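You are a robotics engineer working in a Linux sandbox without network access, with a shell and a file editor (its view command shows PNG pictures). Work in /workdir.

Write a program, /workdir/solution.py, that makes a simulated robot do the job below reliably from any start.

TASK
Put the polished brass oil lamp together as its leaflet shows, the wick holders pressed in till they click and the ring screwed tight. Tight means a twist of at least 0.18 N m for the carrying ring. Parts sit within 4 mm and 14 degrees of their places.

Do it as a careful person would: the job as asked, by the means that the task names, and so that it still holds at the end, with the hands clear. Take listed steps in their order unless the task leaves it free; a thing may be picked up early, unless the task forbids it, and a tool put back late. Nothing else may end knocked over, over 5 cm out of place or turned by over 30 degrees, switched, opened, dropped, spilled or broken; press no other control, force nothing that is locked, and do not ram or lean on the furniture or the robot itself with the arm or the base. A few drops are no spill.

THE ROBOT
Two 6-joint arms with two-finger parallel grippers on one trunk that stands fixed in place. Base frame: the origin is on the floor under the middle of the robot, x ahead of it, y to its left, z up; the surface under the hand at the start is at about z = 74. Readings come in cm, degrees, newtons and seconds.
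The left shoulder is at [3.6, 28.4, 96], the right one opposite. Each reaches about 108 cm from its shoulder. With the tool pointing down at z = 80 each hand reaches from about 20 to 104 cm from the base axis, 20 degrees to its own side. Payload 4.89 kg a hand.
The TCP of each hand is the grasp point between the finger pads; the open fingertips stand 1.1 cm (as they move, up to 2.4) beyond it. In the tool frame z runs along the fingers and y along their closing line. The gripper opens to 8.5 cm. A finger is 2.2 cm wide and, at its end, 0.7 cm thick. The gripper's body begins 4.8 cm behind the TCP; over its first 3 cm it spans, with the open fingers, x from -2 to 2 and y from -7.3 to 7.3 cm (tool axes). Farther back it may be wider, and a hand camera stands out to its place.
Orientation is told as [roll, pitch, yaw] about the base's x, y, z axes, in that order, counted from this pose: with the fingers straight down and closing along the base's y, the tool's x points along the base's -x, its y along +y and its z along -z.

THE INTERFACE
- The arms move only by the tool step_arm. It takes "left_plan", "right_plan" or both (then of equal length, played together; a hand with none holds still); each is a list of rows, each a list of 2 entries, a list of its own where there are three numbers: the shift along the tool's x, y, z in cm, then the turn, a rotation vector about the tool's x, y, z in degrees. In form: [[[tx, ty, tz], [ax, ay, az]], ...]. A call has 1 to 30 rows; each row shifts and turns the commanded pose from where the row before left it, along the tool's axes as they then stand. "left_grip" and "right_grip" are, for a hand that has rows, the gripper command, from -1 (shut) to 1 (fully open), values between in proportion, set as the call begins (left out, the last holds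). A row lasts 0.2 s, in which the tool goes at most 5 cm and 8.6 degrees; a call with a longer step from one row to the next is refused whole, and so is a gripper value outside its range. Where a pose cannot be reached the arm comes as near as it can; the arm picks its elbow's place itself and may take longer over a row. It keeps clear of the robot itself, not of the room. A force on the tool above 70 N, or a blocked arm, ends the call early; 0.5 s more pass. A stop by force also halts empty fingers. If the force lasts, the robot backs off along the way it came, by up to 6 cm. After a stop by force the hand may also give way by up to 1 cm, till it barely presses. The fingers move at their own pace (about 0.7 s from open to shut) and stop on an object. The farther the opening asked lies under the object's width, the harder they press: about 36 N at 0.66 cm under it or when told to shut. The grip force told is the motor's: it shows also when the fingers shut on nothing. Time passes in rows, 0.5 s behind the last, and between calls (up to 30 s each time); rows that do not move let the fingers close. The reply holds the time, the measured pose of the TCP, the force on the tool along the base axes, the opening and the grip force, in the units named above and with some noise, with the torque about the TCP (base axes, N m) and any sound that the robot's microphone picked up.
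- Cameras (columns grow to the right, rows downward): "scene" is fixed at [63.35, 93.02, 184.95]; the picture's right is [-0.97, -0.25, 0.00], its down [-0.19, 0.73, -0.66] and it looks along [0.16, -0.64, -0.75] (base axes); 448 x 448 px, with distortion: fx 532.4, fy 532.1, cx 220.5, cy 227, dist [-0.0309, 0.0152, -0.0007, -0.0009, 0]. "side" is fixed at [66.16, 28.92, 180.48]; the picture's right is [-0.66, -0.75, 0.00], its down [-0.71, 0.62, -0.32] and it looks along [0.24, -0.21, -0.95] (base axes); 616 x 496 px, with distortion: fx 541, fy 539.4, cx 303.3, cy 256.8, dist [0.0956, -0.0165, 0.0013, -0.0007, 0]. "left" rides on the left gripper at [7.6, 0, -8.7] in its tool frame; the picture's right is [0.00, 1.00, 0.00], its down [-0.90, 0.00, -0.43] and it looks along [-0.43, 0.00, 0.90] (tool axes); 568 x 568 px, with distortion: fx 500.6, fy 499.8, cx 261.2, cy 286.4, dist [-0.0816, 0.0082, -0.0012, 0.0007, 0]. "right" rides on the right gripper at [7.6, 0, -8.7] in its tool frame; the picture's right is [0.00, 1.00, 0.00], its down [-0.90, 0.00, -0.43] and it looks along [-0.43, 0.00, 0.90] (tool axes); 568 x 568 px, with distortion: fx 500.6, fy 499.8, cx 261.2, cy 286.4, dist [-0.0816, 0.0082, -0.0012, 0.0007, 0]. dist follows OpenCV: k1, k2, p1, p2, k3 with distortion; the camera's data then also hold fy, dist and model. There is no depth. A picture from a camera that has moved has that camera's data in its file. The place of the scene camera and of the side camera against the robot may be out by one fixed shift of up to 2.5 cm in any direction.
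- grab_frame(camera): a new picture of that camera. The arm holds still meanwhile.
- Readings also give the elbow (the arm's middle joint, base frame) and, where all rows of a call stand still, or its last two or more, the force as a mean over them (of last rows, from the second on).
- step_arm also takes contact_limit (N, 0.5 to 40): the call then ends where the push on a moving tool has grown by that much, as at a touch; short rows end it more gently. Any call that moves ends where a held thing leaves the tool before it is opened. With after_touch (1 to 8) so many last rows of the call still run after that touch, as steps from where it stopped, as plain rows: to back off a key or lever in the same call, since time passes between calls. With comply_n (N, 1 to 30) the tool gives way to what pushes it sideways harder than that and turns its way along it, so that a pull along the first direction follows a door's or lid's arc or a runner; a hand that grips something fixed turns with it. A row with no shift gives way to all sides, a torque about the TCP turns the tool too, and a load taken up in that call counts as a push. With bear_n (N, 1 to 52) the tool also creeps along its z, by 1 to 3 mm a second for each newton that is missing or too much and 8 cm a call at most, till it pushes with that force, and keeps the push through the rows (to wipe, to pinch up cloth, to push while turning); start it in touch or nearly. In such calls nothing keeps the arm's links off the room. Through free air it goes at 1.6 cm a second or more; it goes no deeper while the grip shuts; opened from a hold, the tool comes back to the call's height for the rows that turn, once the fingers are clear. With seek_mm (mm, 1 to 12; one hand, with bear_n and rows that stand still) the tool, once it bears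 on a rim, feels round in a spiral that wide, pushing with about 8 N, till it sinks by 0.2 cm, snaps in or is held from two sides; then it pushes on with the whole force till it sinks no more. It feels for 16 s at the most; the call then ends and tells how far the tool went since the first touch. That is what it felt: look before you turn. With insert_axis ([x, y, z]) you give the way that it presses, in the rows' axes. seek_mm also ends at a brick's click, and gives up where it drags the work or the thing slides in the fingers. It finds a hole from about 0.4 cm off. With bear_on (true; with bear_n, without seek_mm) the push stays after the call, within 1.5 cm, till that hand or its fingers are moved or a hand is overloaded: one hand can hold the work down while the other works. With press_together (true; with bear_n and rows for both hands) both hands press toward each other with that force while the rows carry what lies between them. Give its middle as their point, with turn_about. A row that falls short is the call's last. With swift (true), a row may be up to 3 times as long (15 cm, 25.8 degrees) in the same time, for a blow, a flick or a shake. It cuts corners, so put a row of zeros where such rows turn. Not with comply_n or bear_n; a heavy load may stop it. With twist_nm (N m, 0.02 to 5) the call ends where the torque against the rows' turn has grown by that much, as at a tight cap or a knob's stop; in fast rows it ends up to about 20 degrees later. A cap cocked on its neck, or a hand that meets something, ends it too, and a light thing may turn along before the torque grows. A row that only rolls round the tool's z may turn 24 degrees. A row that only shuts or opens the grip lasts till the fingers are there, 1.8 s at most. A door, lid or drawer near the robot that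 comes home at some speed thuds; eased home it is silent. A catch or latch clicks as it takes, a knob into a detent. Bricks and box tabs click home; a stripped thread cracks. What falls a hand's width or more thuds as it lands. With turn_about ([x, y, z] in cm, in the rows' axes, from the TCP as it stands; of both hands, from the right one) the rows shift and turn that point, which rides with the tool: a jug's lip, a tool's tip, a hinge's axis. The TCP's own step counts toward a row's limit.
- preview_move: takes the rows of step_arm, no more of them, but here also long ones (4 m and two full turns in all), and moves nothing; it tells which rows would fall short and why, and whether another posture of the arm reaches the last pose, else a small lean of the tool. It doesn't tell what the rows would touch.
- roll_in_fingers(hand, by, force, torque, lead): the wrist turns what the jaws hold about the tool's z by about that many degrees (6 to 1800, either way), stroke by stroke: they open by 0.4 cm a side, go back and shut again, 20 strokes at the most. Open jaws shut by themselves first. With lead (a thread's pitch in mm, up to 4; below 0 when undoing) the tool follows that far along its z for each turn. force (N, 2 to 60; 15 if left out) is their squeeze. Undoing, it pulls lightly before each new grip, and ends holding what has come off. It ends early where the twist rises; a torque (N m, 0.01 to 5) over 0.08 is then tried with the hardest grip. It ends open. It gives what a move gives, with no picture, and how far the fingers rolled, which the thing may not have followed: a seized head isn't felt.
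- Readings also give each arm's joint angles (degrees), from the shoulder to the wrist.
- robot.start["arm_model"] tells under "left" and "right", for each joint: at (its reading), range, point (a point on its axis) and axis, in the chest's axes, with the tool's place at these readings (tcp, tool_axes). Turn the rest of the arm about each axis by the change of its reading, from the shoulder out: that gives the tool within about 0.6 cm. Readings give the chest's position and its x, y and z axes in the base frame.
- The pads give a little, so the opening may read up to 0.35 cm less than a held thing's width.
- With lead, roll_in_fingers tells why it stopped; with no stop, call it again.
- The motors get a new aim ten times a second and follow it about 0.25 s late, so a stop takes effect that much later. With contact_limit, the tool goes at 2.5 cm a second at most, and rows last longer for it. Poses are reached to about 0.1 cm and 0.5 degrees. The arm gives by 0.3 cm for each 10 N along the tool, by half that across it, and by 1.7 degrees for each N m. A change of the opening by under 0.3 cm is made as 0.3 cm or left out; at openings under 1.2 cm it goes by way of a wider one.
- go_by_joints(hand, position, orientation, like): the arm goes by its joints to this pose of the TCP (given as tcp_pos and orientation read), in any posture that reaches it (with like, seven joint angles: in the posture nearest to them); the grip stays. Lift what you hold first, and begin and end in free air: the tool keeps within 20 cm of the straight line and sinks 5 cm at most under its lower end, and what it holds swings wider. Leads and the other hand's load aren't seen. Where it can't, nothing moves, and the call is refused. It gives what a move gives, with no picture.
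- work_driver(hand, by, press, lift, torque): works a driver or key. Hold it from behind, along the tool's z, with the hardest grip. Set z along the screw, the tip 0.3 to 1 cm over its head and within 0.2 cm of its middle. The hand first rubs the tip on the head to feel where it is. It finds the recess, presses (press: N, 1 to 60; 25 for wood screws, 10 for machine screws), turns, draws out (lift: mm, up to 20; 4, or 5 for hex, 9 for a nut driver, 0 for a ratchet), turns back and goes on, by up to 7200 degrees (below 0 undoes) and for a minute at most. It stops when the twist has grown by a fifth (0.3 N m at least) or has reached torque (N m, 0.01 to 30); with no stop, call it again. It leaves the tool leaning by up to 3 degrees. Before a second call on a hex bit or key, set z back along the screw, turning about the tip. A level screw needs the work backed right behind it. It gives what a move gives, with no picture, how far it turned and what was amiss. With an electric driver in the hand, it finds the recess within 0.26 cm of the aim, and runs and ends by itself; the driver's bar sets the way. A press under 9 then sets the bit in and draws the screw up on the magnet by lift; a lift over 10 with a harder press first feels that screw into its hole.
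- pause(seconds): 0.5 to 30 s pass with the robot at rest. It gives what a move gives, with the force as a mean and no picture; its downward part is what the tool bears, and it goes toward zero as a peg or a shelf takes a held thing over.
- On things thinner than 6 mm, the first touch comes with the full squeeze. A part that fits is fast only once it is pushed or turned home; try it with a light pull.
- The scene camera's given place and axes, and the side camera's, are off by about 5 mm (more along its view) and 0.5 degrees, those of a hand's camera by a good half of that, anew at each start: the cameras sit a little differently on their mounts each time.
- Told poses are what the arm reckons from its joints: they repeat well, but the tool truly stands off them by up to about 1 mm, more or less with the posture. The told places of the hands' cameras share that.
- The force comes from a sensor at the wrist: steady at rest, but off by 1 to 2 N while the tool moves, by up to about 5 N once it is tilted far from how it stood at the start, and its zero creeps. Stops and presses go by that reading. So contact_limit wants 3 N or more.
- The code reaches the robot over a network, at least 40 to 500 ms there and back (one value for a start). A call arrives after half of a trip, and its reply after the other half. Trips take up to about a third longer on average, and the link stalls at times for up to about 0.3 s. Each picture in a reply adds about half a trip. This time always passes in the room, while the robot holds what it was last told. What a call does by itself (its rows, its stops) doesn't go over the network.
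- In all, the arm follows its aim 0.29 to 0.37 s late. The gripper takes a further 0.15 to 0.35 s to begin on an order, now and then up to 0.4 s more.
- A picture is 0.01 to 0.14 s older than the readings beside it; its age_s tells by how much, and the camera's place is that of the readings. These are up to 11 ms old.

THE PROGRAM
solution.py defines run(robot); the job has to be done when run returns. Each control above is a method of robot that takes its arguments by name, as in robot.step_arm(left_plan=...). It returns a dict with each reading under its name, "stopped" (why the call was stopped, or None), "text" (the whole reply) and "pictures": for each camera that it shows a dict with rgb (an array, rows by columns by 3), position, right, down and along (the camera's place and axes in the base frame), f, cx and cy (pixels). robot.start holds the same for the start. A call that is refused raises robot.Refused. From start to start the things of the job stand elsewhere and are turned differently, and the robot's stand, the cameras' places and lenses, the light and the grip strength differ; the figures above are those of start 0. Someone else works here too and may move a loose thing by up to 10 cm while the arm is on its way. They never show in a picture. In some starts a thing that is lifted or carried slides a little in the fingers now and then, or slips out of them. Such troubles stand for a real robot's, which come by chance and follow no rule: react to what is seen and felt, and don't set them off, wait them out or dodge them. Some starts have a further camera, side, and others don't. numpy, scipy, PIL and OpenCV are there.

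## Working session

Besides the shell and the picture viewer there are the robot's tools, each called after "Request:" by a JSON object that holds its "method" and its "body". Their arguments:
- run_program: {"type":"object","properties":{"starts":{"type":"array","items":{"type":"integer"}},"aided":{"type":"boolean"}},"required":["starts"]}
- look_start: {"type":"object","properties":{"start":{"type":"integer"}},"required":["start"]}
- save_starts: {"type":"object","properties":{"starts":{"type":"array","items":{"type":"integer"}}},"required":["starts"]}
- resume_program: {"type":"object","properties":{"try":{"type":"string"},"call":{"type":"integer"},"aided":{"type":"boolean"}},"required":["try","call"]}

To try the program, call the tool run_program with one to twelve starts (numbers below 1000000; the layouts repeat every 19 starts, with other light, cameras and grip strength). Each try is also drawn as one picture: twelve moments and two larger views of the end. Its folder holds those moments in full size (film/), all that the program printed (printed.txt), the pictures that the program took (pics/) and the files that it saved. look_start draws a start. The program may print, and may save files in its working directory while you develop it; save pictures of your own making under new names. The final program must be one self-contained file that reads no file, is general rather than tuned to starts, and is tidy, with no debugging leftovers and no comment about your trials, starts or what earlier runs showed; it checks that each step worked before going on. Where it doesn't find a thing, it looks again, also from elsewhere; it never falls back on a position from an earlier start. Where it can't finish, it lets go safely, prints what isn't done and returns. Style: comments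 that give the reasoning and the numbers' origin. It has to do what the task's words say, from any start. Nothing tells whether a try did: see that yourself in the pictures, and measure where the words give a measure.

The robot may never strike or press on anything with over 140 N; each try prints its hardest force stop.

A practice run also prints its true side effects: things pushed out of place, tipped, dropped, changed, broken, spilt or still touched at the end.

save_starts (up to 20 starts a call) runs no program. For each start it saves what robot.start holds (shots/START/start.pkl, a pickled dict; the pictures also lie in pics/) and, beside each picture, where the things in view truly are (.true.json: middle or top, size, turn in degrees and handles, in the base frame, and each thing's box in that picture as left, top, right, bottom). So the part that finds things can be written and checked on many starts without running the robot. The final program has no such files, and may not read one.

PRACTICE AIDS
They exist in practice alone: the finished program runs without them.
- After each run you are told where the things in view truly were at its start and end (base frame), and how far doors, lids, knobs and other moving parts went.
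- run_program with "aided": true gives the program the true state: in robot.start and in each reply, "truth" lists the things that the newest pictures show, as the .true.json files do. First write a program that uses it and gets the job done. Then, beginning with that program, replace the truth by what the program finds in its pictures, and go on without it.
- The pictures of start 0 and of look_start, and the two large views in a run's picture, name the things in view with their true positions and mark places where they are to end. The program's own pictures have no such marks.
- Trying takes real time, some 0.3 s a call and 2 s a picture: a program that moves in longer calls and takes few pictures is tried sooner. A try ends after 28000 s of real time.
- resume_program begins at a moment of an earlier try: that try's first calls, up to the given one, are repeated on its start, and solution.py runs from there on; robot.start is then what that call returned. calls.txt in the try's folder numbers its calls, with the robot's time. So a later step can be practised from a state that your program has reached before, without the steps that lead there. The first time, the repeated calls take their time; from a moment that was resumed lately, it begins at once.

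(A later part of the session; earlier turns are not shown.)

```bash
cd /workdir/dev; cat m0_head.py m1_mesh.py m2_parts.py
```

```text
"""Put the brass oil lamp together as its leaflet shows.

Leaflet: 1 foot, 2 baluster, 3 drip pan, 4 shade bracket, 5 oil font, 6 font lid,
7 carrying ring (screwed on), 8 four wick holders (pressed in), 9 two shades.

The parts are found with the hand cameras by fitting the outlines of small mesh models.
Each grasp is chosen by trying hands, headings and leans against a model of the arm and
of what stands on the table. Units: cm, degrees, newtons; base frame unless said otherwise.
"""
import contextlib
import functools
import itertools

import cv2
import numpy as np
from scipy import ndimage
from scipy.spatial import cKDTree
from scipy.spatial.transform import Rotation

X, Y, Z = np.eye(3)
HANDS = ('left', 'right')


# ------------------------------------------------------------------ poses (4 x 4 matrices)

def vec(*values):
    return np.array(values, float)


def norm(v):
    return np.linalg.norm(v, axis=-1)


def unit(v):
    return np.asarray(v, float) / np.maximum(norm(v), 1e-12)[..., None]


def wrap(angle, period=360.0):
    return (angle + period / 2) % period - period / 2


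def heading_of(v):
    return np.degrees(np.arctan2(v[1], v[0]))


def angle_between(a, b):
    return np.degrees(np.arccos(np.clip(unit(a) @ unit(b), -1, 1)))


def turn(axis, degrees=1.0):
    """Rotation matrix for the rotation vector axis * degrees."""
    return cv2.Rodrigues(np.radians(np.asarray(axis, float) * degrees))[0]


def rotvec(R):
    return Rotation.from_matrix(R).as_rotvec(degrees=True)


def pose(p=(0, 0, 0), R=np.eye(3)):
    T = np.eye(4)
    T[:3, :3], T[:3, 3] = R, p
    return T


def inverse(T):
    return pose(-T[:3, :3].T @ T[:3, 3], T[:3, :3].T)


def apply(T, points):
    return np.asarray(points, float) @ T[:3, :3].T + T[:3, 3]


def shifted(T, by):
    return pose(T[:3, 3] + by, T[:3, :3])


def turned(T, R, about):
    return pose(about + R @ (T[:3, 3] - about), R @ T[:3, :3])


def blend(A, B, share):
    """The pose that lies this share of the way from A to B."""
    return pose(A[:3, 3] + share * (B[:3, 3] - A[:3, 3]),
                A[:3, :3] @ turn(rotvec(A[:3, :3].T @ B[:3, :3]), share))


# ------------------------------------------------------------------ meshes

NOTHING, BRASS, HOLE, COTTON, OIL, BLACK, WOOD = range(7)


class Mesh:
    """Triangles with a material each, from pieces (corners, triangles, material)."""

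    def __init__(self, *pieces):
        first = np.cumsum([0] + [len(p[0]) for p in pieces])
        self.corners = np.vstack([p[0] for p in pieces])
        self.faces = np.vstack([np.asarray(p[1]) + n for p, n in zip(pieces, first)])
        self.material = np.concatenate([np.full(len(p[1]), p[2]) for p in pieces])
        sides = {}
        for n, (a, b, c) in enumerate(self.faces.tolist()):
            for ends in ((a, b), (b, c), (c, a)):
                sides.setdefault((min(ends), max(ends)), []).append(n)
        self.edges = np.array(list(sides))
        self.edge_faces = np.array([(f[0], f[-1]) for f in sides.values()])
        low, high = self.corners.min(0), self.corners.max(0)
        self.middle = (low + high) / 2
        self.radius = norm(self.corners - self.middle).max()
        # Points over the surface, one to each 0.35 cm cell, and their materials.
        tri = self.corners[self.faces]
        area = norm(np.cross(tri[:, 1] - tri[:, 0], tri[:, 2] - tri[:, 0])) / 2
        face = np.repeat(np.arange(len(tri)), np.ceil(area * 40).astype(int))
        weights = np.random.default_rng(0).dirichlet((1, 1, 1), len(face))
        points = np.vstack([tri.reshape(-1, 3), np.einsum('nk,nkd->nd', weights, tri[face])])
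        kept = np.unique(np.floor(points / 0.35) @ (1, 1e3, 1e6), return_index=True)[1]
        self.skin, self.skin_material = points[kept], np.r_[np.repeat(self.material, 3), self.material[face]][kept]


def loft(rings, material, closed=False):
    """A skin over rings of equally many points (counter-clockwise, from the bottom up)."""
    rings = np.asarray(rings, float)
    m, n = rings.shape[:2]
    faces = []
    for i in range(m if closed else m - 1):
        for j in range(n):
            a, b = i * n + j, i * n + (j + 1) % n
            c, d = (i + 1) % m * n + (j + 1) % n, (i + 1) % m * n + j
            faces += [(a, b, c), (a, c, d)]
    corners = rings.reshape(-1, 3)
    if not closed:
        corners = np.vstack([corners, rings[0].mean(0), rings[-1].mean(0)])
        for j in range(n):
            faces += [(m * n, (j + 1) % n, j), (m * n + 1, (m - 1) * n + j, (m - 1) * n + (j + 1) % n)]
    return corners, faces, material


def circle(r, z, x=0.0, y=0.0, n=24):
    a = np.arange(n) * 2 * np.pi / n
    return np.c_[x + r * np.cos(a), y + r * np.sin(a), np.full(n, z)]


def rectangle(hx, hy, z, x=0.0, y=0.0):
    return np.array([(x + i * hx, y + j * hy, z) for i, j in ((1, 1), (-1, 1), (-1, -1), (1, -1))])


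def lathe(profile, x=0.0, y=0.0, material=BRASS, n=24):
    return loft([circle(r, z, x, y, n) for r, z in profile], material)


def box(hx, hy, z0, z1, x=0.0, y=0.0, material=BRASS):
    return loft([rectangle(hx, hy, z0, x, y), rectangle(hx, hy, z1, x, y)], material)


def patch(outline, material):
    """A one-sided flat spot, such as the dark mouth of a hole."""
    return np.asarray(outline), [(0, i, i + 1) for i in range(1, len(outline) - 1)], material


def placed(piece, T):
    return apply(T, piece[0]), piece[1], piece[2]


def bar(a, b, r):
    along = unit(np.subtract(b, a))
    side = unit(np.cross(along, Z if abs(along[2]) < 0.9 else X))
    return placed(lathe([(r, 0), (r, norm(np.subtract(b, a)))], n=12),
                  pose(a, np.c_[side, np.cross(along, side), along]))


def hoop(radius, r, z):
    """A torus in the x-z plane."""
    return loft([apply(pose((0, 0, z), turn(Y, a)) @ pose((radius, 0, 0)), circle(r, 0, n=10)[::-1])
                 for a in np.arange(0, 360, 18.0)], BRASS, closed=True)


# ------------------------------------------------------------------ the parts
# Sizes were measured from close pictures. Each part's own z runs up its axis as it sits on
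# the lamp, from its underside.

class Grip:
    """Where the pads meet a part: the point, the width there, the closing lines (None: any line
    across the axis) and the level (own z) that the pads must stay above. In a rough grip the
    part may turn, so it only serves for carries that don't tilt it."""

    def __init__(self, point, width, lines=None, floor=0.1, cost=0.0, rough=False):
        self.point, self.width, self.lines, self.floor = vec(*point), width, lines, floor
        self.cost, self.rough = cost, rough


def slanted(*angles, about=Y):
    """Closing lines at these angles to a part's own x, which is level while it rests."""
    return [turn(about, sign * angle) @ X for angle in angles for sign in (1, -1)]


class Kind:
    """A sort of thing. spin is the turn about its axis that changes nothing (0: any turn);
    leans are the tilts of that axis at which it can rest on the table."""

    def __init__(self, name, pieces, spin, grips=(), leans=(0,)):
        self.name, self.pieces, self.mesh, self.spin, self.grips = name, pieces, Mesh(*pieces), spin, grips
        self.rests = [self.resting(lean) for lean in leans]

    def resting(self, lean):
        """Its pose with its middle over the origin and its lowest point at z = 0."""
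        R = turn(X, lean)
        middle = R @ self.mesh.middle
        return pose((-middle[0], -middle[1], -(self.mesh.corners @ R[2]).min()), R)


def lug(x, y):
    """The steel plate and screw by which block and rack are fixed to the table."""
    return [box(0.9, 0.9, 0, 0.2, x, y, NOTHING), box(0.35, 0.35, 0.2, 0.45, x, y, NOTHING)]


ROD_TIP = 19.0                       # top of the rod over the table
SOCKET, SOCKET_TOP = 4.0, 3.4        # the font's sockets lie at (+-4, +-4), their mouths this high
PEG = 0.8                            # length of a wick holder's peg
WICK_SHOULDER = 2.2                  # level of its shoulder, on which the wick stands
THREAD = 0.55                        # the ring's thread takes this far over its seat
SLOT, SLOT_TOP = 7.6, 1.4            # the bracket's slots lie this far out, their mouths this high
TAB = 1.35                           # length of a shade's tab, up to its collar
BLOCK_HOLES, BLOCK_TOP = (-6, -2, 2, 6), 1.5
RACK_SLOTS, RACK_TOP = (-2.8, 2.8), 1.65

FOOT = Kind('lamp foot', [
    lathe([(6.68, 0), (6.68, 0.33), (4.5, 1.38), (1.6, 2.3), (1.47, 2.31), (1.47, 2.65)], n=56),
    loft([rectangle(0.4, 0.4, 2), rectangle(0.4, 0.4, 17.2), rectangle(0.22, 0.22, 18.0)], BRASS),
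    lathe([(0.25, 17.8), (0.25, ROD_TIP - 0.1), (0.2, ROD_TIP - 0.04)], n=12)], 90)
BALUSTER = Kind('baluster', [
    lathe([(1.47, 0), (1.47, 0.43), (1.0, 0.85), (1.53, 1.5), (1.72, 2.15), (1.45, 3.06), (1.03, 4.0),
           (1.39, 4.2), (1.39, 4.6)]),
    patch(circle(0.62, 4.61), HOLE), patch(circle(0.62, -0.01)[::-1], HOLE)],
    0, [Grip((0, 0, 2.15), 3.45)], (0, 83, 97))
PAN = Kind('drip pan', [
    lathe([(5.26, 0), (6.15, 0.58), (6.15, 0.86), (5.0, 0.3)], n=56),
    lathe([(1.15, 0), (1.15, 1.8)]), patch(circle(0.62, 1.81), HOLE)],
    0, [Grip((0, 0, 1.45), 2.3, floor=0.55)])
BRACKET = Kind('shade bracket', [
    lathe([(1.2, 0), (1.2, 1.4)]), box(7.2, 0.28, 0.04, 0.96), patch(rectangle(0.45, 0.45, 1.41), HOLE),
    *[piece for x in (-SLOT, SLOT) for piece in (
        box(0.64, 0.94, 0, SLOT_TOP - 0.03, x), patch(rectangle(0.26, 0.55, SLOT_TOP - 0.02, x), HOLE))]],
    180, [Grip((0, 0, 0.95), 2.4, [Y], floor=0.15),
          Grip((0, 0, 0.95), 2.4, slanted(60, about=Z), floor=0.15, cost=1.5, rough=True),
          Grip((0, 0, 1.1), 2.4, slanted(45, 32, about=Z), floor=0.7, cost=2.5, rough=True)])
FONT = Kind('oil font', [
    lathe([(1.85, 0), (2.3, 0.8), (2.81, 1.58), (2.88, 2.4), (2.51, 3.6)], n=32),
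    patch(circle(2.19, 3.61, n=32), OIL), patch(circle(0.9, 3.62), BRASS), patch(rectangle(0.44, 0.44, 3.63), HOLE),
    *[placed(piece, pose(R=turn(Z, angle))) for angle in (45, 135, 225, 315) for piece in (
        lathe([(0.58, 2.0), (0.86, 2.47), (0.86, 3.28), (0.97, SOCKET_TOP)], SOCKET * 2 ** 0.5),
        patch(circle(0.34, SOCKET_TOP + 0.01, SOCKET * 2 ** 0.5, n=16), HOLE),
        bar((2.4, 0, 1.55), (4.8, 0, 1.37), 0.48), bar((4.7, 0, 1.32), (5.55, 0, 1.7), 0.46))]],
    90, [Grip((0, 0, 2.1), 5.8, [X, Y], floor=0.5)])
LID = Kind('font lid', [
    lathe([(2.42, 0), (2.42, 0.7), (0.93, 1.78), (1.33, 2.39), (1.41, 3.03), (1.0, 3.8), (1.08, 3.91),
           (1.08, 4.2)], n=32),
    patch(circle(0.62, 4.21), HOLE), patch(circle(0.62, -0.01)[::-1], HOLE)],
    0, [Grip((0, 0, 2.85), 2.8, floor=1.5)], (0, 114))
RING = Kind('carrying ring', [
    lathe([(1.28, 0), (1.28, 0.97), (0.75, 1.07), (0.65, 1.5)]), hoop(1.7, 0.33, 3.33)],
    180, [Grip((0, 0, 3.33), 4.0, [X], floor=0.3), Grip((0, 0, 0.55), 2.55, [X], floor=-2, cost=1.5),
          Grip((0, 0, 3.33), 4.0, slanted(20, 35), floor=-2, cost=1.5, rough=True)], (104, 0))
WICK = Kind('wick holder', [
    lathe([(0.2, 0), (0.29, 0.1), (0.29, PEG)], n=16), lathe([(0.73, PEG + 0.02), (0.73, 1.88), (0.36, 2.2)]),
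    lathe([(0.25, 2.2), (0.25, 2.78), (0.11, 3.1)], material=COTTON, n=12)],
    0, [Grip((0, 0, 1.55), 1.5, floor=PEG + 0.24), Grip((0, 0, 1.3), 1.5, floor=-2, cost=0.3),
        Grip((0, 0, 1.35), 1.8, slanted(20), floor=-2, cost=1.5, rough=True),
        Grip((0, 0, 1.45), 2.4, slanted(40), floor=-2, cost=2.5, rough=True),
        Grip((0, 0, 1.55), 3.1, [Z] + slanted(75), floor=-2, cost=3.5, rough=True)], (90,))
SHIELD = ((0.84, 2.18), (2.46, 4.03), (2.49, 7.28), (1.36, 7.09))       # half of a shade's outline
SHADE = Kind('lamp shade', [
    *[loft([[(x, y, z) for x, z in outline[::-1]] for y in (-0.1, 0.1)], BRASS) for outline in (
        [*SHIELD, *[(-x, z) for x, z in SHIELD[::-1]]], [(1.36, 7.09), (0, 8.67), (-1.36, 7.09)])],
    box(0.74, 0.36, TAB, 2.29), box(0.48, 0.18, 0, TAB)],
    180, [Grip((0, 0, 7.2), 0.2, [Y], floor=5.0), Grip((0, 0, 6.2), 4.96, [X], floor=3.0, cost=1.0)], (90,))
BLOCK = Kind('wooden block', [
    box(8, 1.6, 0, BLOCK_TOP, material=WOOD), *[patch(circle(0.38, BLOCK_TOP + 0.01, x), HOLE) for x in BLOCK_HOLES],
    *[piece for x in (-8.85, 8.85) for piece in lug(x, 0)]], 180)
RACK = Kind('shade rack', [
    box(1.8, 4.5, 0, RACK_TOP, material=WOOD), *[piece for y in (-5.35, 5.35) for piece in lug(0, y)]], 180)
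IN_RACK = [pose((0, y, 0.3)) for y in RACK_SLOTS]
FULL_RACK = Kind('rack with the shades', RACK.pieces + [placed(p, T) for T in IN_RACK for p in SHADE.pieces], 180)

STACK = (BALUSTER, PAN, BRACKET, FONT, LID, RING)           # the leaflet's order, steps 2 to 7
SEAT = dict(zip(STACK, 2.6 + np.cumsum([0, 4.6, 1.8, 1.4, 3.6, 4.2])))     # collar plus the parts' heights
```

```bash
cd /workdir/dev; cat m3_vision.py
```

```text
# ------------------------------------------------------------------ pictures and outline fitting

class Thing:
    """A part and its pose: in the base frame, or in the tool's axes while a hand holds it.
    Without a kind it is the small correction of a camera's pose."""

    def __init__(self, kind=None, T=np.eye(4), place=None):
        self.kind, self.T, self.hand = kind, T, None
        self.place = place                     # the rod, socket or slot that holds it, if any

    def at(self, tools):
        return tools[self.hand] @ self.T if self.hand else self.T

    @property
    def middle(self):
        return apply(self.T, self.kind.mesh.middle)


class Mount(Thing):
    """The errors of a hand's camera: T corrects its place, gains its brightness and colour cast."""

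    gains = 1.0


class View:
    """One picture of a hand camera, with the hands' poses and openings at that moment."""

    def __init__(self, picture, hand, mount, tools, openings):
        self.f = vec(picture['f'], picture.get('fy', picture['f']))
        self.centre = vec(picture['cx'], picture['cy'])
        self.dist = np.array(picture.get('dist', np.zeros(5)), float)
        u, _, vt = np.linalg.svd(np.c_[picture['right'], picture['down'], picture['along']])
        self.told = pose(picture['position'], u @ vt)
        # The mount's error holds for all pictures of this camera, the arm's for this one only.
        self.hand, self.mount, self.error, self.tools = hand, mount, Thing(), tools
        self.grippers = [(gripper_mesh(round(openings[h], 1), h == hand), tools[h]) for h in HANDS]
        self.size = vec(*picture['rgb'].shape[1::-1])
        self.colours = cv2.GaussianBlur(picture['rgb'].astype(np.float32), (0, 0), 0.7)
        self.develop()

    def develop(self):
        r, g, b = np.moveaxis(self.colours * np.float32(self.mount.gains), 2, 0)
        # The channels are linear in the colours, so a blurred edge keeps its place.
        self.yellow, self.light, self.gold = (r + g) / 2 - 1.2 * b, (r + 2 * g + b) / 4, 0.7 * g - 1.1 * b
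        # Yellow over light reads about 0.8 on brass, 0.4 on wood, below 0 on the table and on paper.
        self.warm = self.yellow > 0.2 * self.light + 2

    @property
    def T(self):
        return self.told @ self.mount.T @ self.error.T

    def pixels(self, local):
        """Pixels of points given in the camera's own axes."""
        x, y = (local[..., :2] / np.maximum(local[..., 2:], 0.5)).T
        k1, k2, p1, p2, k3 = self.dist
        r2 = np.minimum(x * x + y * y, 2.0)
        k = 1 + r2 * (k1 + r2 * (k2 + r2 * k3))
        return np.array([x * k + 2 * p1 * x * y + p2 * (r2 + 2 * x * x),
                         y * k + p1 * (r2 + 2 * y * y) + 2 * p2 * x * y]).T * self.f + self.centre

    def project(self, points):
        return self.pixels(apply(inverse(self.T), points))

    def rays(self, uv):
        """The rays (x, y, 1) through these pixels, in the camera's own axes."""
        flat = cv2.undistortPoints(((np.reshape(uv, (-1, 1, 2)) - self.centre) / self.f), np.eye(3), self.dist)[:, 0]
        return np.c_[flat, np.ones(len(flat))]

    def on_level(self, uv, z):
        """Where the rays through these pixels meet the level z."""
        rays = self.rays(uv) @ self.T[:3, :3].T
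        return self.T[:3, 3] + rays * ((z - self.T[2, 3]) / np.minimum(rays[:, 2], -1e-3))[:, None]

    def inside(self, uv, border=2):
        return np.all((uv >= border) & (uv <= self.size - 1 - border), axis=-1)

    def stage(self, thing, others=()):
        """The thing as body 0, with whatever may hide it or lie behind it; None if it is out of view."""
        bodies = [(t.kind.mesh, t.at(self.tools)) for t in [thing] + [t for t in others if t is not thing]]
        bodies += self.grippers
        middles = apply(inverse(self.T), [apply(T, mesh.middle) for mesh, T in bodies])
        spread = np.degrees(np.arcsin(np.minimum(vec(*[mesh.radius for mesh, _ in bodies]) / norm(middles), 1)))
        if angle_between(middles[0], Z) > spread[0] + 40:
            return None
        near = angle_between(middles, middles[0]) < spread + spread[0] + 2
        return Stage(self, [body for body, keep in zip(bodies, near) if keep])


def balance(views):
    """Sets a camera's gains from pictures whose middle thirds show mostly the table. The colour
    limits in this program hold where the table reads red 86, green 99, blue 79."""
    thirds = np.vstack([np.array_split(view.colours[::4, ::4], 3)[1].reshape(-1, 3) for view in views])
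    views[0].mount.gains = vec(86, 99, 79) / np.maximum(np.median(thirds, 0), 1)
    for view in views:
        view.develop()


def sample(image, uv):
    return ndimage.map_coordinates(image, [uv[..., 1], uv[..., 0]], order=1, mode='nearest')


class Stage:
    """Meshes (mesh, pose) as one camera sees them: tells what lies in front along a ray."""

    def __init__(self, view, bodies):
        self.view, self.bodies = view, bodies
        self.local, self.front = [], []
        tris, material, owner = [], [], []
        for n, (mesh, T) in enumerate(bodies):
            local = apply(inverse(view.T) @ T, mesh.corners)
            tri = local[mesh.faces]
            front = np.einsum('ij,ij->i', np.cross(tri[:, 1] - tri[:, 0], tri[:, 2] - tri[:, 0]), tri[:, 0]) < 0
            keep = front & (tri[:, :, 2].min(1) > 1.0)
            self.local.append(local)
            self.front.append(front)
            tris.append(tri[keep])
            material.append(mesh.material[keep])
            owner.append(np.full(keep.sum(), n))
        tris = np.concatenate(tris)
        self.flat, self.nearness = tris[:, :, :2] / tris[:, :, 2:], 1 / tris[:, :, 2]
        self.low, self.high = self.flat.min(1), self.flat.max(1)
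        # A last entry stands for the empty background.
        self.material = np.append(np.concatenate(material), NOTHING)
        self.owner = np.append(np.concatenate(owner), -1)

    def hit(self, xy):
        """Material, body and depth of the nearest face along the rays (x, y, 1)."""
        face, depth = np.full(len(xy), -1), np.full(len(xy), np.inf)
        if len(xy):
            some = np.flatnonzero(np.all((self.high >= xy.min(0)) & (self.low <= xy.max(0)), 1))
            low, high, x, y = self.low[some], self.high[some], xy[:, :1], xy[:, 1:]
            ray, tri = np.nonzero((x >= low[:, 0]) & (x <= high[:, 0]) & (y >= low[:, 1]) & (y <= high[:, 1]))
            tri = some[tri]
            d = self.flat[tri] - xy[ray, None]
            a, b = np.roll(d, -1, 1), np.roll(d, -2, 1)
            w = a[..., 1] * b[..., 0] - a[..., 0] * b[..., 1]
            inside = (w >= 0).all(1) & (w.sum(1) > 1e-14)
            ray, tri, w = ray[inside], tri[inside], w[inside]
            z = w.sum(1) / (w * self.nearness[tri]).sum(1)
            order = np.argsort(-z)
            face[ray[order]], depth[ray[order]] = tri[order], z[order]
        return self.material[face], self.owner[face], depth

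    def outline(self, n, spacing=3.0):
        """Points (own axes) on body n where two materials meet in the picture, with the
        picture's normal there and the materials behind and ahead of it."""
        mesh, local, front, view = self.bodies[n][0], self.local[n], self.front[n], self.view
        f0, f1 = mesh.edge_faces.T
        ends = mesh.edges[(front[f0] != front[f1]) | ((f0 == f1) & front[f0])]
        ends = ends[local[ends, 2].min(1) > 1.0]
        flat = local[ends, :2] / local[ends, 2:]
        length = np.minimum(norm(flat[:, 1] - flat[:, 0]) * view.f[0], 2000)
        total = np.cumsum(length)
        marks = np.arange(spacing / 2, total[-1] if len(total) else 0, spacing)
        edge = np.searchsorted(total, marks)
        share = ((total[edge] - marks) / length[edge])[:, None]
        a, b = ends[edge].T
        own = mesh.corners[a] * share + mesh.corners[b] * (1 - share)
        point = local[a] * share + local[b] * (1 - share)
        normal = unit(flat[edge, 1] - flat[edge, 0])[:, ::-1] * (1, -1)
        keep = view.inside(view.pixels(point), 4)
        own, point, normal = own[keep], point[keep], normal[keep]
        xy, step = point[:, :2] / point[:, 2:], normal * 1.2 / view.f[0]
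        (m0, _, z0), (m1, _, z1) = self.hit(xy - step), self.hit(xy + step)
        # Seen if nothing lies well in front of it on either side.
        keep = (m0 != m1) & (np.minimum(z0, z1) > point[:, 2] - 1.0)
        owners = self.hit(np.vstack([xy - step, xy + step]))[1].reshape(2, -1)
        keep &= np.where(z0 < z1, owners[0], owners[1]) == n
        return own[keep], normal[keep], m0[keep], m1[keep]


# What each material reads, roughly, in the yellow, the light and the gold channel.
READINGS = vec((-10, 70, 10, -20, 0, -5, 45), (85, 85, 20, 170, 60, 30, 105), (-25, 35, 5, -65, -10, -10, -10))


def expected_edges(stage):
    """The points (own axes) of body 0's outline that should show well, with their normals in the
    picture, the channel that shows them best and the sign of its step along the normal."""
    own, normal, m0, m1 = stage.outline(0)

    def beside(material):
        return (m0 == material) | (m1 == material)

    channel = np.select([beside(HOLE), beside(BRASS) & beside(WOOD), beside(BRASS) | beside(WOOD)], [1, 2, 0], 1)
    step = READINGS[channel, m1] - READINGS[channel, m0]
    return [a[np.abs(step) >= 40] for a in (own, normal, channel, np.sign(step))]


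def match_edges(stage, reach):
    """Looks along the normals of body 0's outline, reach pixels each way, for the edges that
    belong there. Gives the points (own axes), the normals, the pixels found and which were found."""
    view = stage.view
    own, normal, channel, sign = expected_edges(stage)
    uv = view.project(apply(stage.bodies[0][1], own))
    offsets = np.arange(-reach - 1.5, reach + 1.6, 0.5)
    line = uv[:, None] + normal[:, None] * offsets[:, None]
    profile = np.choose(channel[:, None], [sample(image, line) for image in (view.yellow, view.light, view.gold)])
    rise, offsets = (profile[:, 4:] - profile[:, :-4]) * sign[:, None], offsets[2:-2]
    peak = np.zeros(rise.shape, bool)
    peak[:, 1:-1] = (rise[:, 1:-1] >= rise[:, :-2]) & (rise[:, 1:-1] > rise[:, 2:]) & (rise[:, 1:-1] > 8)
    # Highlights on the brass make strong inner edges, so nearness counts beside strength.
    merit = peak * np.minimum(rise, 30) * np.exp(-0.5 * (offsets / (reach + 0.5)) ** 2)
    best, rows = np.clip(merit.argmax(1), 1, len(offsets) - 2), np.arange(len(uv))
    a, b, c = rise[rows, best - 1], rise[rows, best], rise[rows, best + 1]
    offset = offsets[best] + np.clip(0.25 * (a - c) / np.minimum(a - 2 * b + c, -1e-6), -0.5, 0.5)
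    return own, normal, uv + normal * offset[:, None], merit.max(1) > 0


def support(views, thing, others):
    """The share of the thing's visible outline that lies on an edge, and how many points it has."""
    found = [np.zeros(0, bool)]
    for view in views:
        stage = view.stage(thing, others)
        if stage:
            # 0.07 cm is what the models may be off by.
            away = norm(apply(stage.bodies[0][1], thing.kind.mesh.middle) - view.T[:3, 3])
            found.append(match_edges(stage, max(1.5, round(0.14 * view.f[0] / away) / 2))[3])
    found = np.concatenate(found)
    return found.sum() / max(len(found), 1), len(found)


def find_turn(views, thing, others, headings):
    """Gives an upright thing that of these headings at which its outline lies closest to the pictures' edges."""
    def misfit(heading):
        thing.T = pose(thing.T[:3, 3], turn(Z, heading))
        misses = [vec(2)]
        for stage in filter(None, (view.stage(thing, others) for view in views)):
            own, _, uv, found = match_edges(stage, 3)
            misses.append(np.where(found, np.minimum(norm(stage.view.project(apply(thing.T, own)) - uv), 2), 2))
        return np.concatenate(misses).mean()

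    thing.T = pose(thing.T[:3, 3], turn(Z, min(headings, key=misfit)))


class Play:
    """How far some things may be off together: spreads along (cm) and about (degrees) a frame's axes."""

    def __init__(self, things, frame, shift, swing):
        # The frame is squared up, or its rounding errors would multiply from fit to fit.
        self.things, self.frame, self.used = things, pose(frame[:3, 3], turn(rotvec(frame[:3, :3]))), np.zeros(6)
        self.spread = np.r_[np.broadcast_to(shift, 3), np.radians(np.broadcast_to(swing, 3))]

    def slopes(self, frame, points, gradient):
        gradient = gradient @ frame[:3, :3]
        return np.c_[gradient, np.cross(apply(inverse(frame), points), gradient)] * self.spread

    def frame_in(self, view):
        hand = self.things[0].hand
        return view.tools[hand] @ self.frame if hand else self.frame

    def move(self, by):
        self.used += by
        by = by * self.spread
        moved = self.frame @ pose(by[:3], turn(np.degrees(by[3:])))
        for thing in self.things:
            thing.T = moved @ inverse(self.frame) @ thing.T
        self.frame = moved


def sliding(things, shift, swing):
    """The play of things that stay on their level and keep their lean."""
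    return Play(things, pose(things[0].middle), (shift, shift, 0), (0, 0, swing))


def wobble(view, shift=0.05):
    """The play of one picture's camera: the arm truly stands up to 0.1 cm off its told pose."""
    return Play([view.error], np.eye(4), shift, shift / 2)


def fit(views, others, plays, reaches):
    """Moves things and cameras within their plays until the outlines lie on the pictures' edges.
    Each round looks so many pixels far for the edges."""
    things = list(dict.fromkeys(t for play in plays for t in play.things if t.kind))
    for reach in reaches:
        slopes, misses = [np.zeros((0, 6 * len(plays)))], [np.zeros(0)]
        for view in views:
            for thing in things:
                stage = view.stage(thing, others)
                if not stage:
                    continue
                own, normal, uv, found = match_edges(stage, reach)
                if found.sum() < max(6, 0.3 * len(found)):
                    continue
                own, normal, uv = own[found], normal[found], uv[found]
                points = apply(stage.bodies[0][1], own)
                local = apply(inverse(view.T), points)
                gradient = np.c_[normal, -(normal * local[:, :2]).sum(1) / local[:, 2]] * view.f[0] / local[:, 2:]
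                gradient = gradient @ view.T[:3, :3].T
                rows = np.zeros((len(own), len(plays), 6))
                for n, play in enumerate(plays):
                    if thing in play.things:
                        rows[:, n] = play.slopes(play.frame_in(view), points, gradient)
                    elif view.mount in play.things or view.error in play.things:
                        rows[:, n] = -play.slopes(view.T, points, gradient)
                slopes.append(rows.reshape(len(own), -1))
                misses.append(((view.pixels(local) - uv) * normal).sum(1))
        slopes, misses = np.vstack(slopes), np.concatenate(misses)
        used = np.concatenate([play.used for play in plays])
        step = np.zeros(len(used))
        for _ in range(6):
            # Stray edges count little. Neighbouring points err alike, hence the low weight of each.
            weight = 0.2 / (1 + ((misses + slopes @ step) / (reach / 3)) ** 2)
            step = np.linalg.solve(slopes.T @ (slopes * weight[:, None]) + np.eye(len(used)),
                                   -slopes.T @ (weight * misses) - used)
        for play, by in zip(plays, step.reshape(-1, 6)):
            play.move(by)


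def sweep(views, others, play, count=21):
    """Moves the things to where, on a grid over their whole play, their outline meets the most
    edges. It finds what lies too far off for a fit. Tells by how much that place is better."""
    axes = [np.linspace(-1, 1, count) if spread else [0] for spread in play.spread]
    grid = np.stack(np.meshgrid(*axes), -1).reshape(-1, 6)
    moves = grid * play.spread
    turns = Rotation.from_rotvec(moves[:, 3:]).as_matrix().transpose(0, 2, 1).astype(np.float32)
    score, total = np.zeros(len(grid)), 1
    for view in views:
        images, frame = np.array([view.yellow, view.light, view.gold]), play.frame_in(view)
        for stage in filter(None, (view.stage(thing, others) for thing in play.things)):
            edges = expected_edges(stage)
            own, normal, channel, sign = (a[::1 + len(a) * len(play.things) // 150] for a in edges)
            moved = apply(inverse(frame) @ stage.bodies[0][1], own) @ turns + moves[:, None, :3]
            uv = view.project(apply(frame, moved))
            ends = [np.clip(uv + side * normal, 0, view.size - 1).round().astype(int) for side in (-2.5, 2.5)]
            behind, ahead = (images[channel, end[..., 1], end[..., 0]] for end in ends)
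            score += np.clip((ahead - behind) * sign / 30, -0.3, 1).sum(1)
            total += len(own)
    score = score / total - 0.02 * norm(grid)
    play.move(grid[score.argmax()])
    return score.max() - score[len(grid) // 2]
```

```bash
cd /workdir/dev; cat m4_robot.py m5_find.py
```

```text
# ------------------------------------------------------------------ the arm and the gripper

DOWN = np.diag([-1.0, 1.0, -1.0])        # tool axes with the fingers straight down
FULL_OPEN = 8.5
# Hand camera in the tool's axes; it looks 25.7 degrees across the fingers.
CAMERA = pose((7.6, 0, -8.7), turn(Y, -25.7) @ turn(Z, 90))
# Link lengths as robot.start['arm_model'] gives them; the arms are mirror images.
UPPER_ARM, FOREARM, WRIST_ASIDE, WRIST_LINK, TOOL_LENGTH = 42.5, 39.2, 13.4, 10.0, 24.2
SHOULDER = vec(6, 42, 96)
SIDE = {'left': 1, 'right': -1}
# Joint ranges, drawn in from the stops, the straight elbow and the folded wrist.
JOINT_LOW, JOINT_HIGH = vec(-100, -60, 9, -30, 26, -170), vec(100, 105, 150, 255, 154, 170)


def tool_axes(heading, lean, bank=0):
    """Fingers pointing down, then leant toward the heading. Lean above 0 puts the camera underneath;
    bank is the slope of the closing line."""
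    return turn(Z, heading) @ turn(X, bank) @ turn(Y, -lean) @ DOWN


def wrist_axes(hand):
    return np.array([[-1, 0, 0], [0, 0, -SIDE[hand]], [0, -SIDE[hand], 0]], float)


def joints_for(hand, T):
    """The six joint angles for a tool pose (elbow up, wrist as at the start), or None."""
    side = SIDE[hand]
    wrist = T[:3, 3] - TOOL_LENGTH * T[:3, 2] - SHOULDER * (1, side, 1)
    out = np.hypot(wrist[0], wrist[1])
    if out < 2 * WRIST_ASIDE:
        return None
    swing = heading_of(wrist) + side * np.degrees(np.arcsin(WRIST_ASIDE / out))
    plane = turn(Z, swing)
    wrist, z = wrist @ plane, T[:3, 2] @ plane
    tip = np.degrees(np.arccos(np.clip(-side * z[1], -1, 1)))
    pitch = np.arctan2(-z[0], -z[2])
    ahead, up = wrist[0] - WRIST_LINK * np.cos(pitch), wrist[2] + WRIST_LINK * np.sin(pitch)
    cosine = (ahead ** 2 + up ** 2 - UPPER_ARM ** 2 - FOREARM ** 2) / (2 * UPPER_ARM * FOREARM)
    if abs(cosine) > 1:
        return None
    elbow = np.arccos(cosine)
    lift = np.arctan2(ahead, up) - np.arctan2(FOREARM * np.sin(elbow), UPPER_ARM + FOREARM * np.cos(elbow))
    roll = (plane @ turn(Y, np.degrees(pitch)) @ turn(X, side * tip)).T @ T[:3, :3] @ wrist_axes(hand).T
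    q = vec(-side * swing, *np.degrees([lift, elbow, lift + elbow - pitch]), tip,
            np.degrees(np.arctan2(roll[0, 2], roll[0, 0])))
    return q if np.all((q >= JOINT_LOW) & (q <= JOINT_HIGH)) else None


def arm_pose(hand, q):
    """The tool pose for these joint angles, and the arm as balls (x, y, z, radius)."""
    side = SIDE[hand]
    plane = turn(Z, -side * q[0])
    inward = -side * plane[:, 1]
    elbow = SHOULDER * (1, side, 1) + plane @ turn(Y, q[1]) @ Z * UPPER_ARM + 0.7 * inward
    first = elbow + plane @ turn(Y, q[1] + q[2]) @ Z * FOREARM
    second = first + (WRIST_ASIDE - 0.7) * inward
    link = plane @ turn(Y, q[1] + q[2] - q[3])
    third = second + WRIST_LINK * link[:, 0]
    R = link @ turn(X, side * q[4]) @ turn(Y, q[5]) @ wrist_axes(hand)
    tubes = ((elbow, first, 9, 5.5), (first - inward, second, 4, 4.6),
             (second - 3 * link[:, 0], third, 4, 4.6), (third - 3 * R[:, 2], third + 8 * R[:, 2], 4, 4.4))
    balls = np.vstack([np.c_[np.linspace(a, b, n), np.full(n, r)] for a, b, n, r in tubes])
    return pose(third + TOOL_LENGTH * R[:, 2], R), balls


def shell(hand, q, margin):
    """Points this far outside an arm and its gripper, to keep the other arm off it."""
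    T, balls = arm_pose(hand, q)
    gripper = vec((0, 0, -12, 6), (8, 0, -10, 2.5), (0, 4, -5, 4), (0, -4, -5, 4), (0, 0, 0.5, 4))
    upper = np.linspace(SHOULDER * (1, SIDE[hand], 1), balls[0, :3], 8) - SIDE[hand] * WRIST_ASIDE * turn(
        Z, -SIDE[hand] * q[0])[:, 1]
    balls = np.vstack([balls, np.c_[apply(T, gripper[:, :3]), gripper[:, 3]], np.c_[upper, np.full(8, 7.5)]])
    rays = unit(np.random.default_rng(0).normal(size=(120, 3)))
    return (balls[:, None, :3] + rays * (balls[:, None, 3:] + margin)).reshape(-1, 3)


def fingertip(opening):
    """How far the fingertips stand beyond the TCP: they swing on links 5.75 cm long."""
    return np.sqrt(5.75 ** 2 - (3.7 - (FULL_OPEN - opening) / 2) ** 2) - 3.3


def gripper_boxes(opening):
    """The gripper as boxes (pose, half sizes, rounding) in the tool's axes; the pads come first."""
    inner, tip = opening / 2, fingertip(opening)

    def link(a, b, half_x, r):
        a, b = vec(0, *a), vec(0, *b)
        return pose((a + b) / 2, np.c_[X, np.cross(unit(b - a), X), unit(b - a)]), (half_x - r, 0, norm(b - a) / 2), r

    one_side = [
        (pose((0, inner + 0.37, tip - 1.87)), (1.1, 0.37, 1.87), 0),
        (pose((0, inner + 0.95, tip - 2.3)), (0.75, 0.25, 1.9), 0),
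        link((inner + 0.8, tip - 4.2), (inner + 2.5, tip - 4.4), 1.7, 0.65),
        link((inner + 2.5, tip - 4.4), (6.0, -6.4 - 0.26 * opening), 1.5, 0.7),
        link((inner + 0.8, tip - 4.2), (1.3, -7.7), 1.95, 0.6)]
    mirror = np.diag([1.0, -1, 1, 1])
    return [part for T, half, r in one_side for part in ((T, half, r), (mirror @ T @ mirror, half, r))] + [
        (pose((0, 0, -7.3)), (1.5, 3.3, 2.0), 0.5),                       # palm
        (pose((0, 0, -13.0)), (0.9, 0.9, 0.9), 2.9),                      # housing
        (pose((-4.7, 0, -10.1)), (1.2, 1.6, 2.2), 0),                     # plug on its back
        (pose((8.2, 0, -9.9), turn(Y, -25.7)), (1.3, 1.3, 1.3), 0),       # camera
        (pose((5.3, 0, -11.4), turn(Y, -25.7)), (2.2, 0.5, 0.5), 0)]      # its stalk


@functools.lru_cache(None)
def gripper_mesh(opening, fingers_only):
    """The gripper as something that hides things; its own camera has only the fingers in view."""
    return Mesh(*[placed(box(h[0] + r, h[1] + r, -h[2] - r, h[2] + r, material=BLACK), T)
                  for T, h, r in gripper_boxes(opening)[:10 if fingers_only else None]])


TOUCHING = -0.15        # with this much spare room the fingers all but touch something


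class Room:
    """The table top and the points of all that stands on it: tells how much room a pose leaves."""

    # Least gaps: fingers to things and to the table, gripper's body, arm, carried part.
    FINGER_GAP, TABLE_GAP, BODY_GAP, ARM_GAP, LOAD_GAP = 0.2, 0.03, 0.55, 1.5, 0.7

    def __init__(self, table, points):
        self.table, self.points, self.tree = table, points, cKDTree(points)
        self.shapes, self.known = {}, {}

    def spare(self, hand, T, opening, load=None):
        """Room (cm, 2 at most) beyond the least gaps; below 0 the pose won't do.
        Without a hand, the arm and its reach are left out."""
        key = (hand, opening, np.round(T[:3] + 1e-4, 2).tobytes())
            spare = self.arm_spare(hand, T) if hand else 2.0
            self.known[key] = spare if spare < -1 else min(spare, self.gripper_spare(T, opening))
        spare = self.known[key]
        if load is not None:
            points = apply(T, load)
            nearest = self.tree.query(points, distance_upper_bound=3.0)[0].min()
            spare = min(spare, min(nearest, points[:, 2].min() - self.table) - self.LOAD_GAP)
        return spare

    def arm_spare(self, hand, T):
        q = joints_for(hand, T)
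        if q is None:
            return -9.0
        balls = arm_pose(hand, q)[1]
        arm = np.minimum(self.tree.query(balls[:, :3], distance_upper_bound=10)[0], balls[:, 2] - self.table)
        # The hand, its camera included, has to stay off its own forearm and first wrist joint.
        own = norm(balls[:11, None, :3] - apply(T, [(8.2, 0, -9.9), (0, 5, -6), (0, -5, -6)])) - balls[:11, 3:]
        spare = min((arm - balls[:, 3]).min() - self.ARM_GAP, own.min() - 4.0, 2.0)
        return max(spare, spare / 2)           # these gaps are wide, so a shortfall counts half

    def gripper_spare(self, T, opening):
        if opening not in self.shapes:
            self.shapes[opening] = [np.array(column, float) for column in zip(*gripper_boxes(opening))]
        frames, half, rounding = self.shapes[opening]
        frames = T @ frames
        low = frames[:, 2, 3] - (np.abs(frames[:, 2, :3]) * half).sum(1) - rounding - self.table
        if low[:4].min() < self.TABLE_GAP:
            return low[:4].min() - self.TABLE_GAP
        spare = min(low[4:].min() - self.BODY_GAP, 2.0)
        reach = norm(half) + rounding + 2.5
        for n, near in enumerate(self.tree.query_ball_point(frames[:, :3, 3], reach, return_sorted=False)):
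            if near and spare > -0.2:
                outside = np.abs((self.points[near] - frames[n, :3, 3]) @ frames[n, :3, :3]) - half[n]
                gap = norm(np.maximum(outside, 0)).min() - rounding[n]
                spare = min(spare, gap - (self.FINGER_GAP if n < 4 else self.BODY_GAP))
        return spare

    def column(self, hand, T, rise, opening):
        """Least spare room on the straight way up from T."""
        spare = 2.0
        for height in np.linspace(0, rise, int(np.ceil(rise / 2.0)) + 1):
            spare = min(spare, self.spare(hand, shifted(T, height * Z), opening))
            if spare < 0:
                break
        return spare


# ------------------------------------------------------------------ finding things

def hidden_by(view, things):
    """The pixels that these things and the grippers cover, with a rim for their errors."""
    stage = Stage(view, [(t.kind.mesh, t.at(view.tools)) for t in things] + view.grippers)
    corners = view.pixels(np.c_[stage.flat.reshape(-1, 2), np.ones(3 * len(stage.flat))])
    cover = np.zeros(view.warm.shape, np.uint8)
    for triangle in np.clip(corners, -3000, 3000).round().astype(np.int32).reshape(-1, 3, 2):
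        cv2.fillConvexPoly(cover, triangle, 1)
    return cv2.dilate(cover, np.ones((11, 11), np.uint8)) > 0


class Blob:
    """A warm patch of a picture that no known thing explains."""

    def __init__(self, view, mask, free, table):
        self.view, self.mask, self.free = view, mask, free
        uv = np.c_[columns, rows]
        self.middle = uv.mean(0)
        self.place = view.on_level(self.middle, table + 1)[0]
        rim = (cv2.dilate(mask.astype(np.uint8), np.ones((9, 9), np.uint8)) > 0) & ~mask
        self.whole = free[rim].mean()
        # Drawings on the leaflet are framed in white, floor tiles by other tiles.
        self.on_table = np.mean(((view.light < 1.45 * np.median(view.light)) & ~view.warm)[rim]) > 0.7
        self.brass = np.median(view.yellow[mask] / view.light[mask]) > 0.42
        steps = np.linspace(-1, 1, 40) * (1.25 * np.abs(uv - self.middle).max() + 4)
        self.grid = self.middle + np.stack(np.meshgrid(steps, steps), -1).reshape(-1, 2)
        self.rays = view.rays(self.grid)[:, :2]

    def read(self, image, shift=0):
        uv = np.round(self.grid + shift).astype(int)
        inside = self.view.inside(uv, 0)
        return image[uv[:, 1] * inside, uv[:, 0] * inside] & inside

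    def overlap(self, kind, T, slide=True):
        """How well the kind's silhouette covers the blob (1 at best), slid onto it; and the slid pose."""
        material = Stage(self.view, [(kind.mesh, T)]).hit(self.rays)[0]
        cover = (material != NOTHING) & (material != COTTON)
        seen = cover & self.read(self.free)
        if not seen.any():
            return 0.0, T
        shift = slide * (self.middle - self.grid[seen].mean(0))
        mask, free = self.read(self.mask, shift), self.read(self.free, shift)
        score = (cover & mask).sum() / max((cover & free | mask).sum(), 1) * min(1, 0.3 + free[cover].mean())
        if (material == COTTON).any():
            white = sample(self.view.light, self.grid + shift) > 1.2 * np.median(self.view.light[::8, ::8])
            score *= 0.8 + 0.2 * (white & ~mask)[material == COTTON].mean()
        a, b = self.view.on_level([self.middle - shift, self.middle], T[2, 3] + 1)
        return score, shifted(T, b - a)

    def guesses(self, kind, table):
        """The best pose, with its overlap, for each way in which the kind can rest."""
        for rest in kind.rests:
            upright = abs(rest[2, 2]) > 0.999
            x, y, _ = self.view.on_level(self.middle, table + min(apply(rest, kind.mesh.middle)[2], 2))[0]
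            tried = []
            for heading in np.arange(0, max(kind.spin, 1) if upright else 360, min(20, 45 / kind.mesh.radius)):
                tried.append(self.overlap(kind, pose((x, y, table), turn(Z, heading)) @ rest))
            yield self.overlap(kind, max(tried, key=lambda pair: pair[0])[1])


def blobs_of(view, things, table):
    free = ~hidden_by(view, things)
    free[:3], free[-3:], free[:, :3], free[:, -3:] = False, False, False, False
    count, labels, stats, _ = cv2.connectedComponentsWithStats((view.warm & free).astype(np.uint8))
    blobs = [Blob(view, labels == n, free, table) for n in range(1, count) if stats[n, cv2.CC_STAT_AREA] >= 80]
    return [blob for blob in blobs if blob.on_table and blob.whole > 0.7 and norm(blob.place - view.T[:3, 3]) < 70]


def looks_warm(view, thing, others):
    """The share of the thing's visible brass or wood that is warm in the picture, and the count of samples."""
    stage = view.stage(thing, others)
    if not stage:
        return 0.0, 0
    local = apply(inverse(view.T) @ stage.bodies[0][1], thing.kind.mesh.skin[::1 + len(thing.kind.mesh.skin) // 200])
    local = local[view.inside(view.pixels(local)) & (local[:, 2] > 1)]
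    material, owner, _ = stage.hit(local[:, :2] / local[:, 2:])
    uv = view.pixels(local[(owner == 0) & np.isin(material, (BRASS, WOOD))])
    near_warm = cv2.dilate(view.warm.astype(np.uint8), np.ones((9, 9), np.uint8))
    return sample(near_warm, uv).sum() / max(len(uv), 1), len(uv)


def identify(blob, kinds, views, things, table):
    """The thing of one of these kinds that explains the blob and suits the other views, or None."""
    view = blob.view
    area = blob.mask.sum() * (norm(blob.place - view.T[:3, 3]) / view.f[0]) ** 2
    guesses = [(score, Thing(kind, T)) for kind in kinds if 0.02 < area / len(kind.mesh.skin) < 0.14
               and (blob.brass or kind in (BLOCK, FULL_RACK)) for score, T in blob.guesses(kind, table)]
    best = (0.68, None)
    for score, thing in sorted(guesses, key=lambda pair: -pair[0])[:3]:
        if score > 0.45:
            fit([view], things, [sliding([thing], 1, 10)], (8, 5, 3, 2))
            share = support([view], thing, things)[0]
            best = max(best, ((blob.overlap(thing.kind, thing.T, False)[0] + share) / 2, thing), key=lambda p: p[0])
    if best[1]:
        shares = [share for share, count in (looks_warm(v, best[1], things) for v in views) if count >= 15]
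        if shares and np.median(shares) > 0.6:
            return best[1]
    return None


def detect(views, things, wanted, table):
    """Finds as many as it can of the wanted kinds (a list, with repeats) among the unexplained blobs."""
    found, wanted = [], list(wanted)
    # Blobs that lie whole in a picture are the surest; cut ones are tried after them.
    for least in (0.97, 0.7):
        for view in views:
            for blob in sorted(blobs_of(view, things + found, table), key=lambda b: -b.mask.sum()) if wanted else ():
                if blob.whole >= least and not any(norm(t.middle - blob.place) < 1.5 for t in found):
                    thing = identify(blob, dict.fromkeys(wanted), views, things + found, table)
                    if thing:
                        found.append(thing)
                        wanted.remove(thing.kind)
    return found


class Clue:
    """The brass and the cotton in one picture that the known things don't explain."""

    def __init__(self, view, things):
        usual = np.median(view.light)
        # Gold over light reads 0.2 to 0.4 on brass and under 0.12 on wood; cotton is 1.5 times as light as the table.
        brass = ndimage.binary_dilation((view.gold > 0.17 * view.light) & (view.light > 0.3 * usual))
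        white = ndimage.binary_dilation(~view.warm & (view.light > 1.3 * usual))
        self.view, self.new = view, brass & ~hidden_by(view, [t for t in things if t.kind not in (BLOCK, RACK)])
        # A point of a sought part gains on its own colour, and loses the farther it lies from all that could hide it.
        off = np.minimum(ndimage.distance_transform_edt(~(brass | white | hidden_by(view, []))) / 14, 1)
        self.merits = np.pad([0.3 * self.new - off, 0.3 * white - off], ((0, 0), (1, 1), (1, 1)))

    def merit(self, points, cotton=False):
        uv = np.clip(self.view.project(points).round() + 1, 0, self.view.size + 1).astype(int)
        return self.merits[np.asarray(cotton, int), uv[..., 1], uv[..., 0]]


def hunt(clues, things, middle, shift, swing):
    """Moves of the things about the middle (base frame), the best first, that put their skins on the clues
    of all pictures. The best of many random guesses each climb by ever smaller random steps."""
    rng = np.random.default_rng(0)
    material = np.concatenate([t.kind.mesh.skin_material for t in things])
    points = np.vstack([apply(t.T, t.kind.mesh.skin) for t in things]) - middle
    # Each point that is taken lies farthest from those before it, so tips and rims are among them.
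    some, gaps = [], np.where(np.isin(material, (BRASS, COTTON)), 1e3 + norm(points), 0)
    for _ in range(80):
        some.append(gaps.argmax())
        gaps = np.minimum(gaps, norm(points - points[some[-1]]))
    spread = np.r_[np.broadcast_to(shift, 3), np.broadcast_to(swing, 3)]

    def merit(moves):
        turns = Rotation.from_rotvec(moves[:, 3:], degrees=True).as_matrix().transpose(0, 2, 1)
        moved = middle + moves[:, None, :3] + points[some] @ turns
        cotton = material[some] == COTTON
        return sum(clue.merit(moved, cotton) @ (1 + 3 * cotton) for clue in clues)

    moves = rng.uniform(-1, 1, (6000, 6)) * spread
    moves = moves[np.argsort(-merit(moves))[:30]]
    for scale in np.geomspace(1, 0.05, 24):
        steps = rng.normal(size=(30, 20, 6)) * scale * np.minimum(spread, (0.6, 0.6, 0.6, 25, 25, 25))
        tries = moves[:, None] + steps * (np.arange(20) > 0)[:, None]
        moves = tries[np.arange(30), merit(tries.reshape(-1, 6)).reshape(30, 20).argmax(1)]
    return [pose(middle + move[:3], turn(move[3:])) @ pose(-middle) for move in moves[np.argsort(-merit(moves))]]


def poses_near(seed, kind, clues):
    """For each way in which the kind rests, the three best poses near the seed whose axes differ."""
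    for rest in kind.rests:
        guess, axes = Thing(kind, shifted(rest, seed - apply(rest, kind.mesh.middle))), []
        for move in hunt(clues, [guess], seed, min(0.6 * kind.mesh.radius, 2.5), (50, 50, 180)):
            T = move @ guess.T
            if len(axes) < 3 and all(angle_between(T[:3, 2], axis) > 15 for axis in axes):
                axes.append(T[:3, 2])
                yield T


def detect_anyhow(views, things, kind, table, leaflet):
    """A part of this kind in any pose, such as on the block or leaning on something, where the last
    picture and another show unexplained brass; or None."""
    clues = [Clue(view, things) for view in views]
    _, _, stats, middles = cv2.connectedComponentsWithStats(clues[-1].new.astype(np.uint8))
    best = (0.72, None)
    for middle in middles[1:][stats[1:, cv2.CC_STAT_AREA] >= 80]:
        ray = np.array([views[-1].on_level(middle, z)[0] for z in np.arange(table + 0.3, table + 22, 0.2)])
        merit = ndimage.uniform_filter1d(sum(clue.merit(ray) for clue in clues[:-1]), 3)
        seed = ray[merit > merit.max() - 0.05].mean(0)
        if merit.max() < 0.1 or (norm(leaflet - seed) < 2).any():
            continue
        for T in poses_near(seed, kind, clues):
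            thing = Thing(kind, T)
            for reaches in ((7, 5, 4), (5, 3, 2, 2)):
                fit(views, things, [Play([thing], pose(thing.middle), 0.3, 15)], reaches)
            shares = [share for share, count in (support([view], thing, things) for view in views) if count >= 20]
            if len(shares) > 1 and apply(thing.T, kind.mesh.corners)[:, 2].min() > table - 0.3:
                # From above, a standing part looks much the same upside down, which is the less likely.
                best = max(best, (np.mean(shares) + 0.02 * thing.T[2, 2], thing), key=lambda pair: pair[0])
    thing = best[1]
    if thing and not kind.spin:
        # As in its resting poses, a round part's own x is level.
        thing.T = thing.T @ pose(R=turn(Z, heading_of(thing.T[2, :3]) - 90))
    return thing


def find_leaflet(views, table):
    """Points over the leaflet, which leans back from a straight edge on the table (none if unseen).
    Cast onto the table, its paper lies behind that edge from wherever it is seen."""
    width, height, slope = 45, 28, 52                  # measured from pictures
    cast = [np.zeros((0, 2))]
    for view in views:
        paper = (view.light > 1.5 * np.median(view.light)) & ~view.warm & ~hidden_by(view, [])
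        _, labels, stats, _ = cv2.connectedComponentsWithStats(paper.astype(np.uint8))
        rows, columns = np.nonzero(np.isin(labels, 1 + np.flatnonzero(stats[1:, cv2.CC_STAT_AREA] > 2000))[::3, ::3])
        if len(rows):
            points = view.on_level(3.0 * np.c_[columns, rows], table)
            cast.append(points[norm(points - view.T[:3, 3]) < 70, :2])
    cast = np.vstack(cast)
    if len(cast) < 200:
        return np.zeros((0, 3))

    def edge(heading):
        points = cast @ turn(Z, heading)[:2, :2]
        front = np.partition(points[:, 0], 20)[20]
        return points[points[:, 0] < front + 0.8], front, heading

    points, front, heading = max((edge(heading) for heading in range(-70, 71)), key=lambda e: len(e[0]))
    # An end that wasn't seen may lie on either side.
    low, high = points[:, 1].min(), points[:, 1].max()
    along = np.arange(min(low, high - width), max(high, low + width) + 1, 1.0)
    along, up = (grid.ravel() for grid in np.meshgrid(along, np.arange(0, height, 0.8)))
    return np.c_[front + up / np.tan(np.radians(slope)), along, table + up] @ turn(Z, heading).T
```

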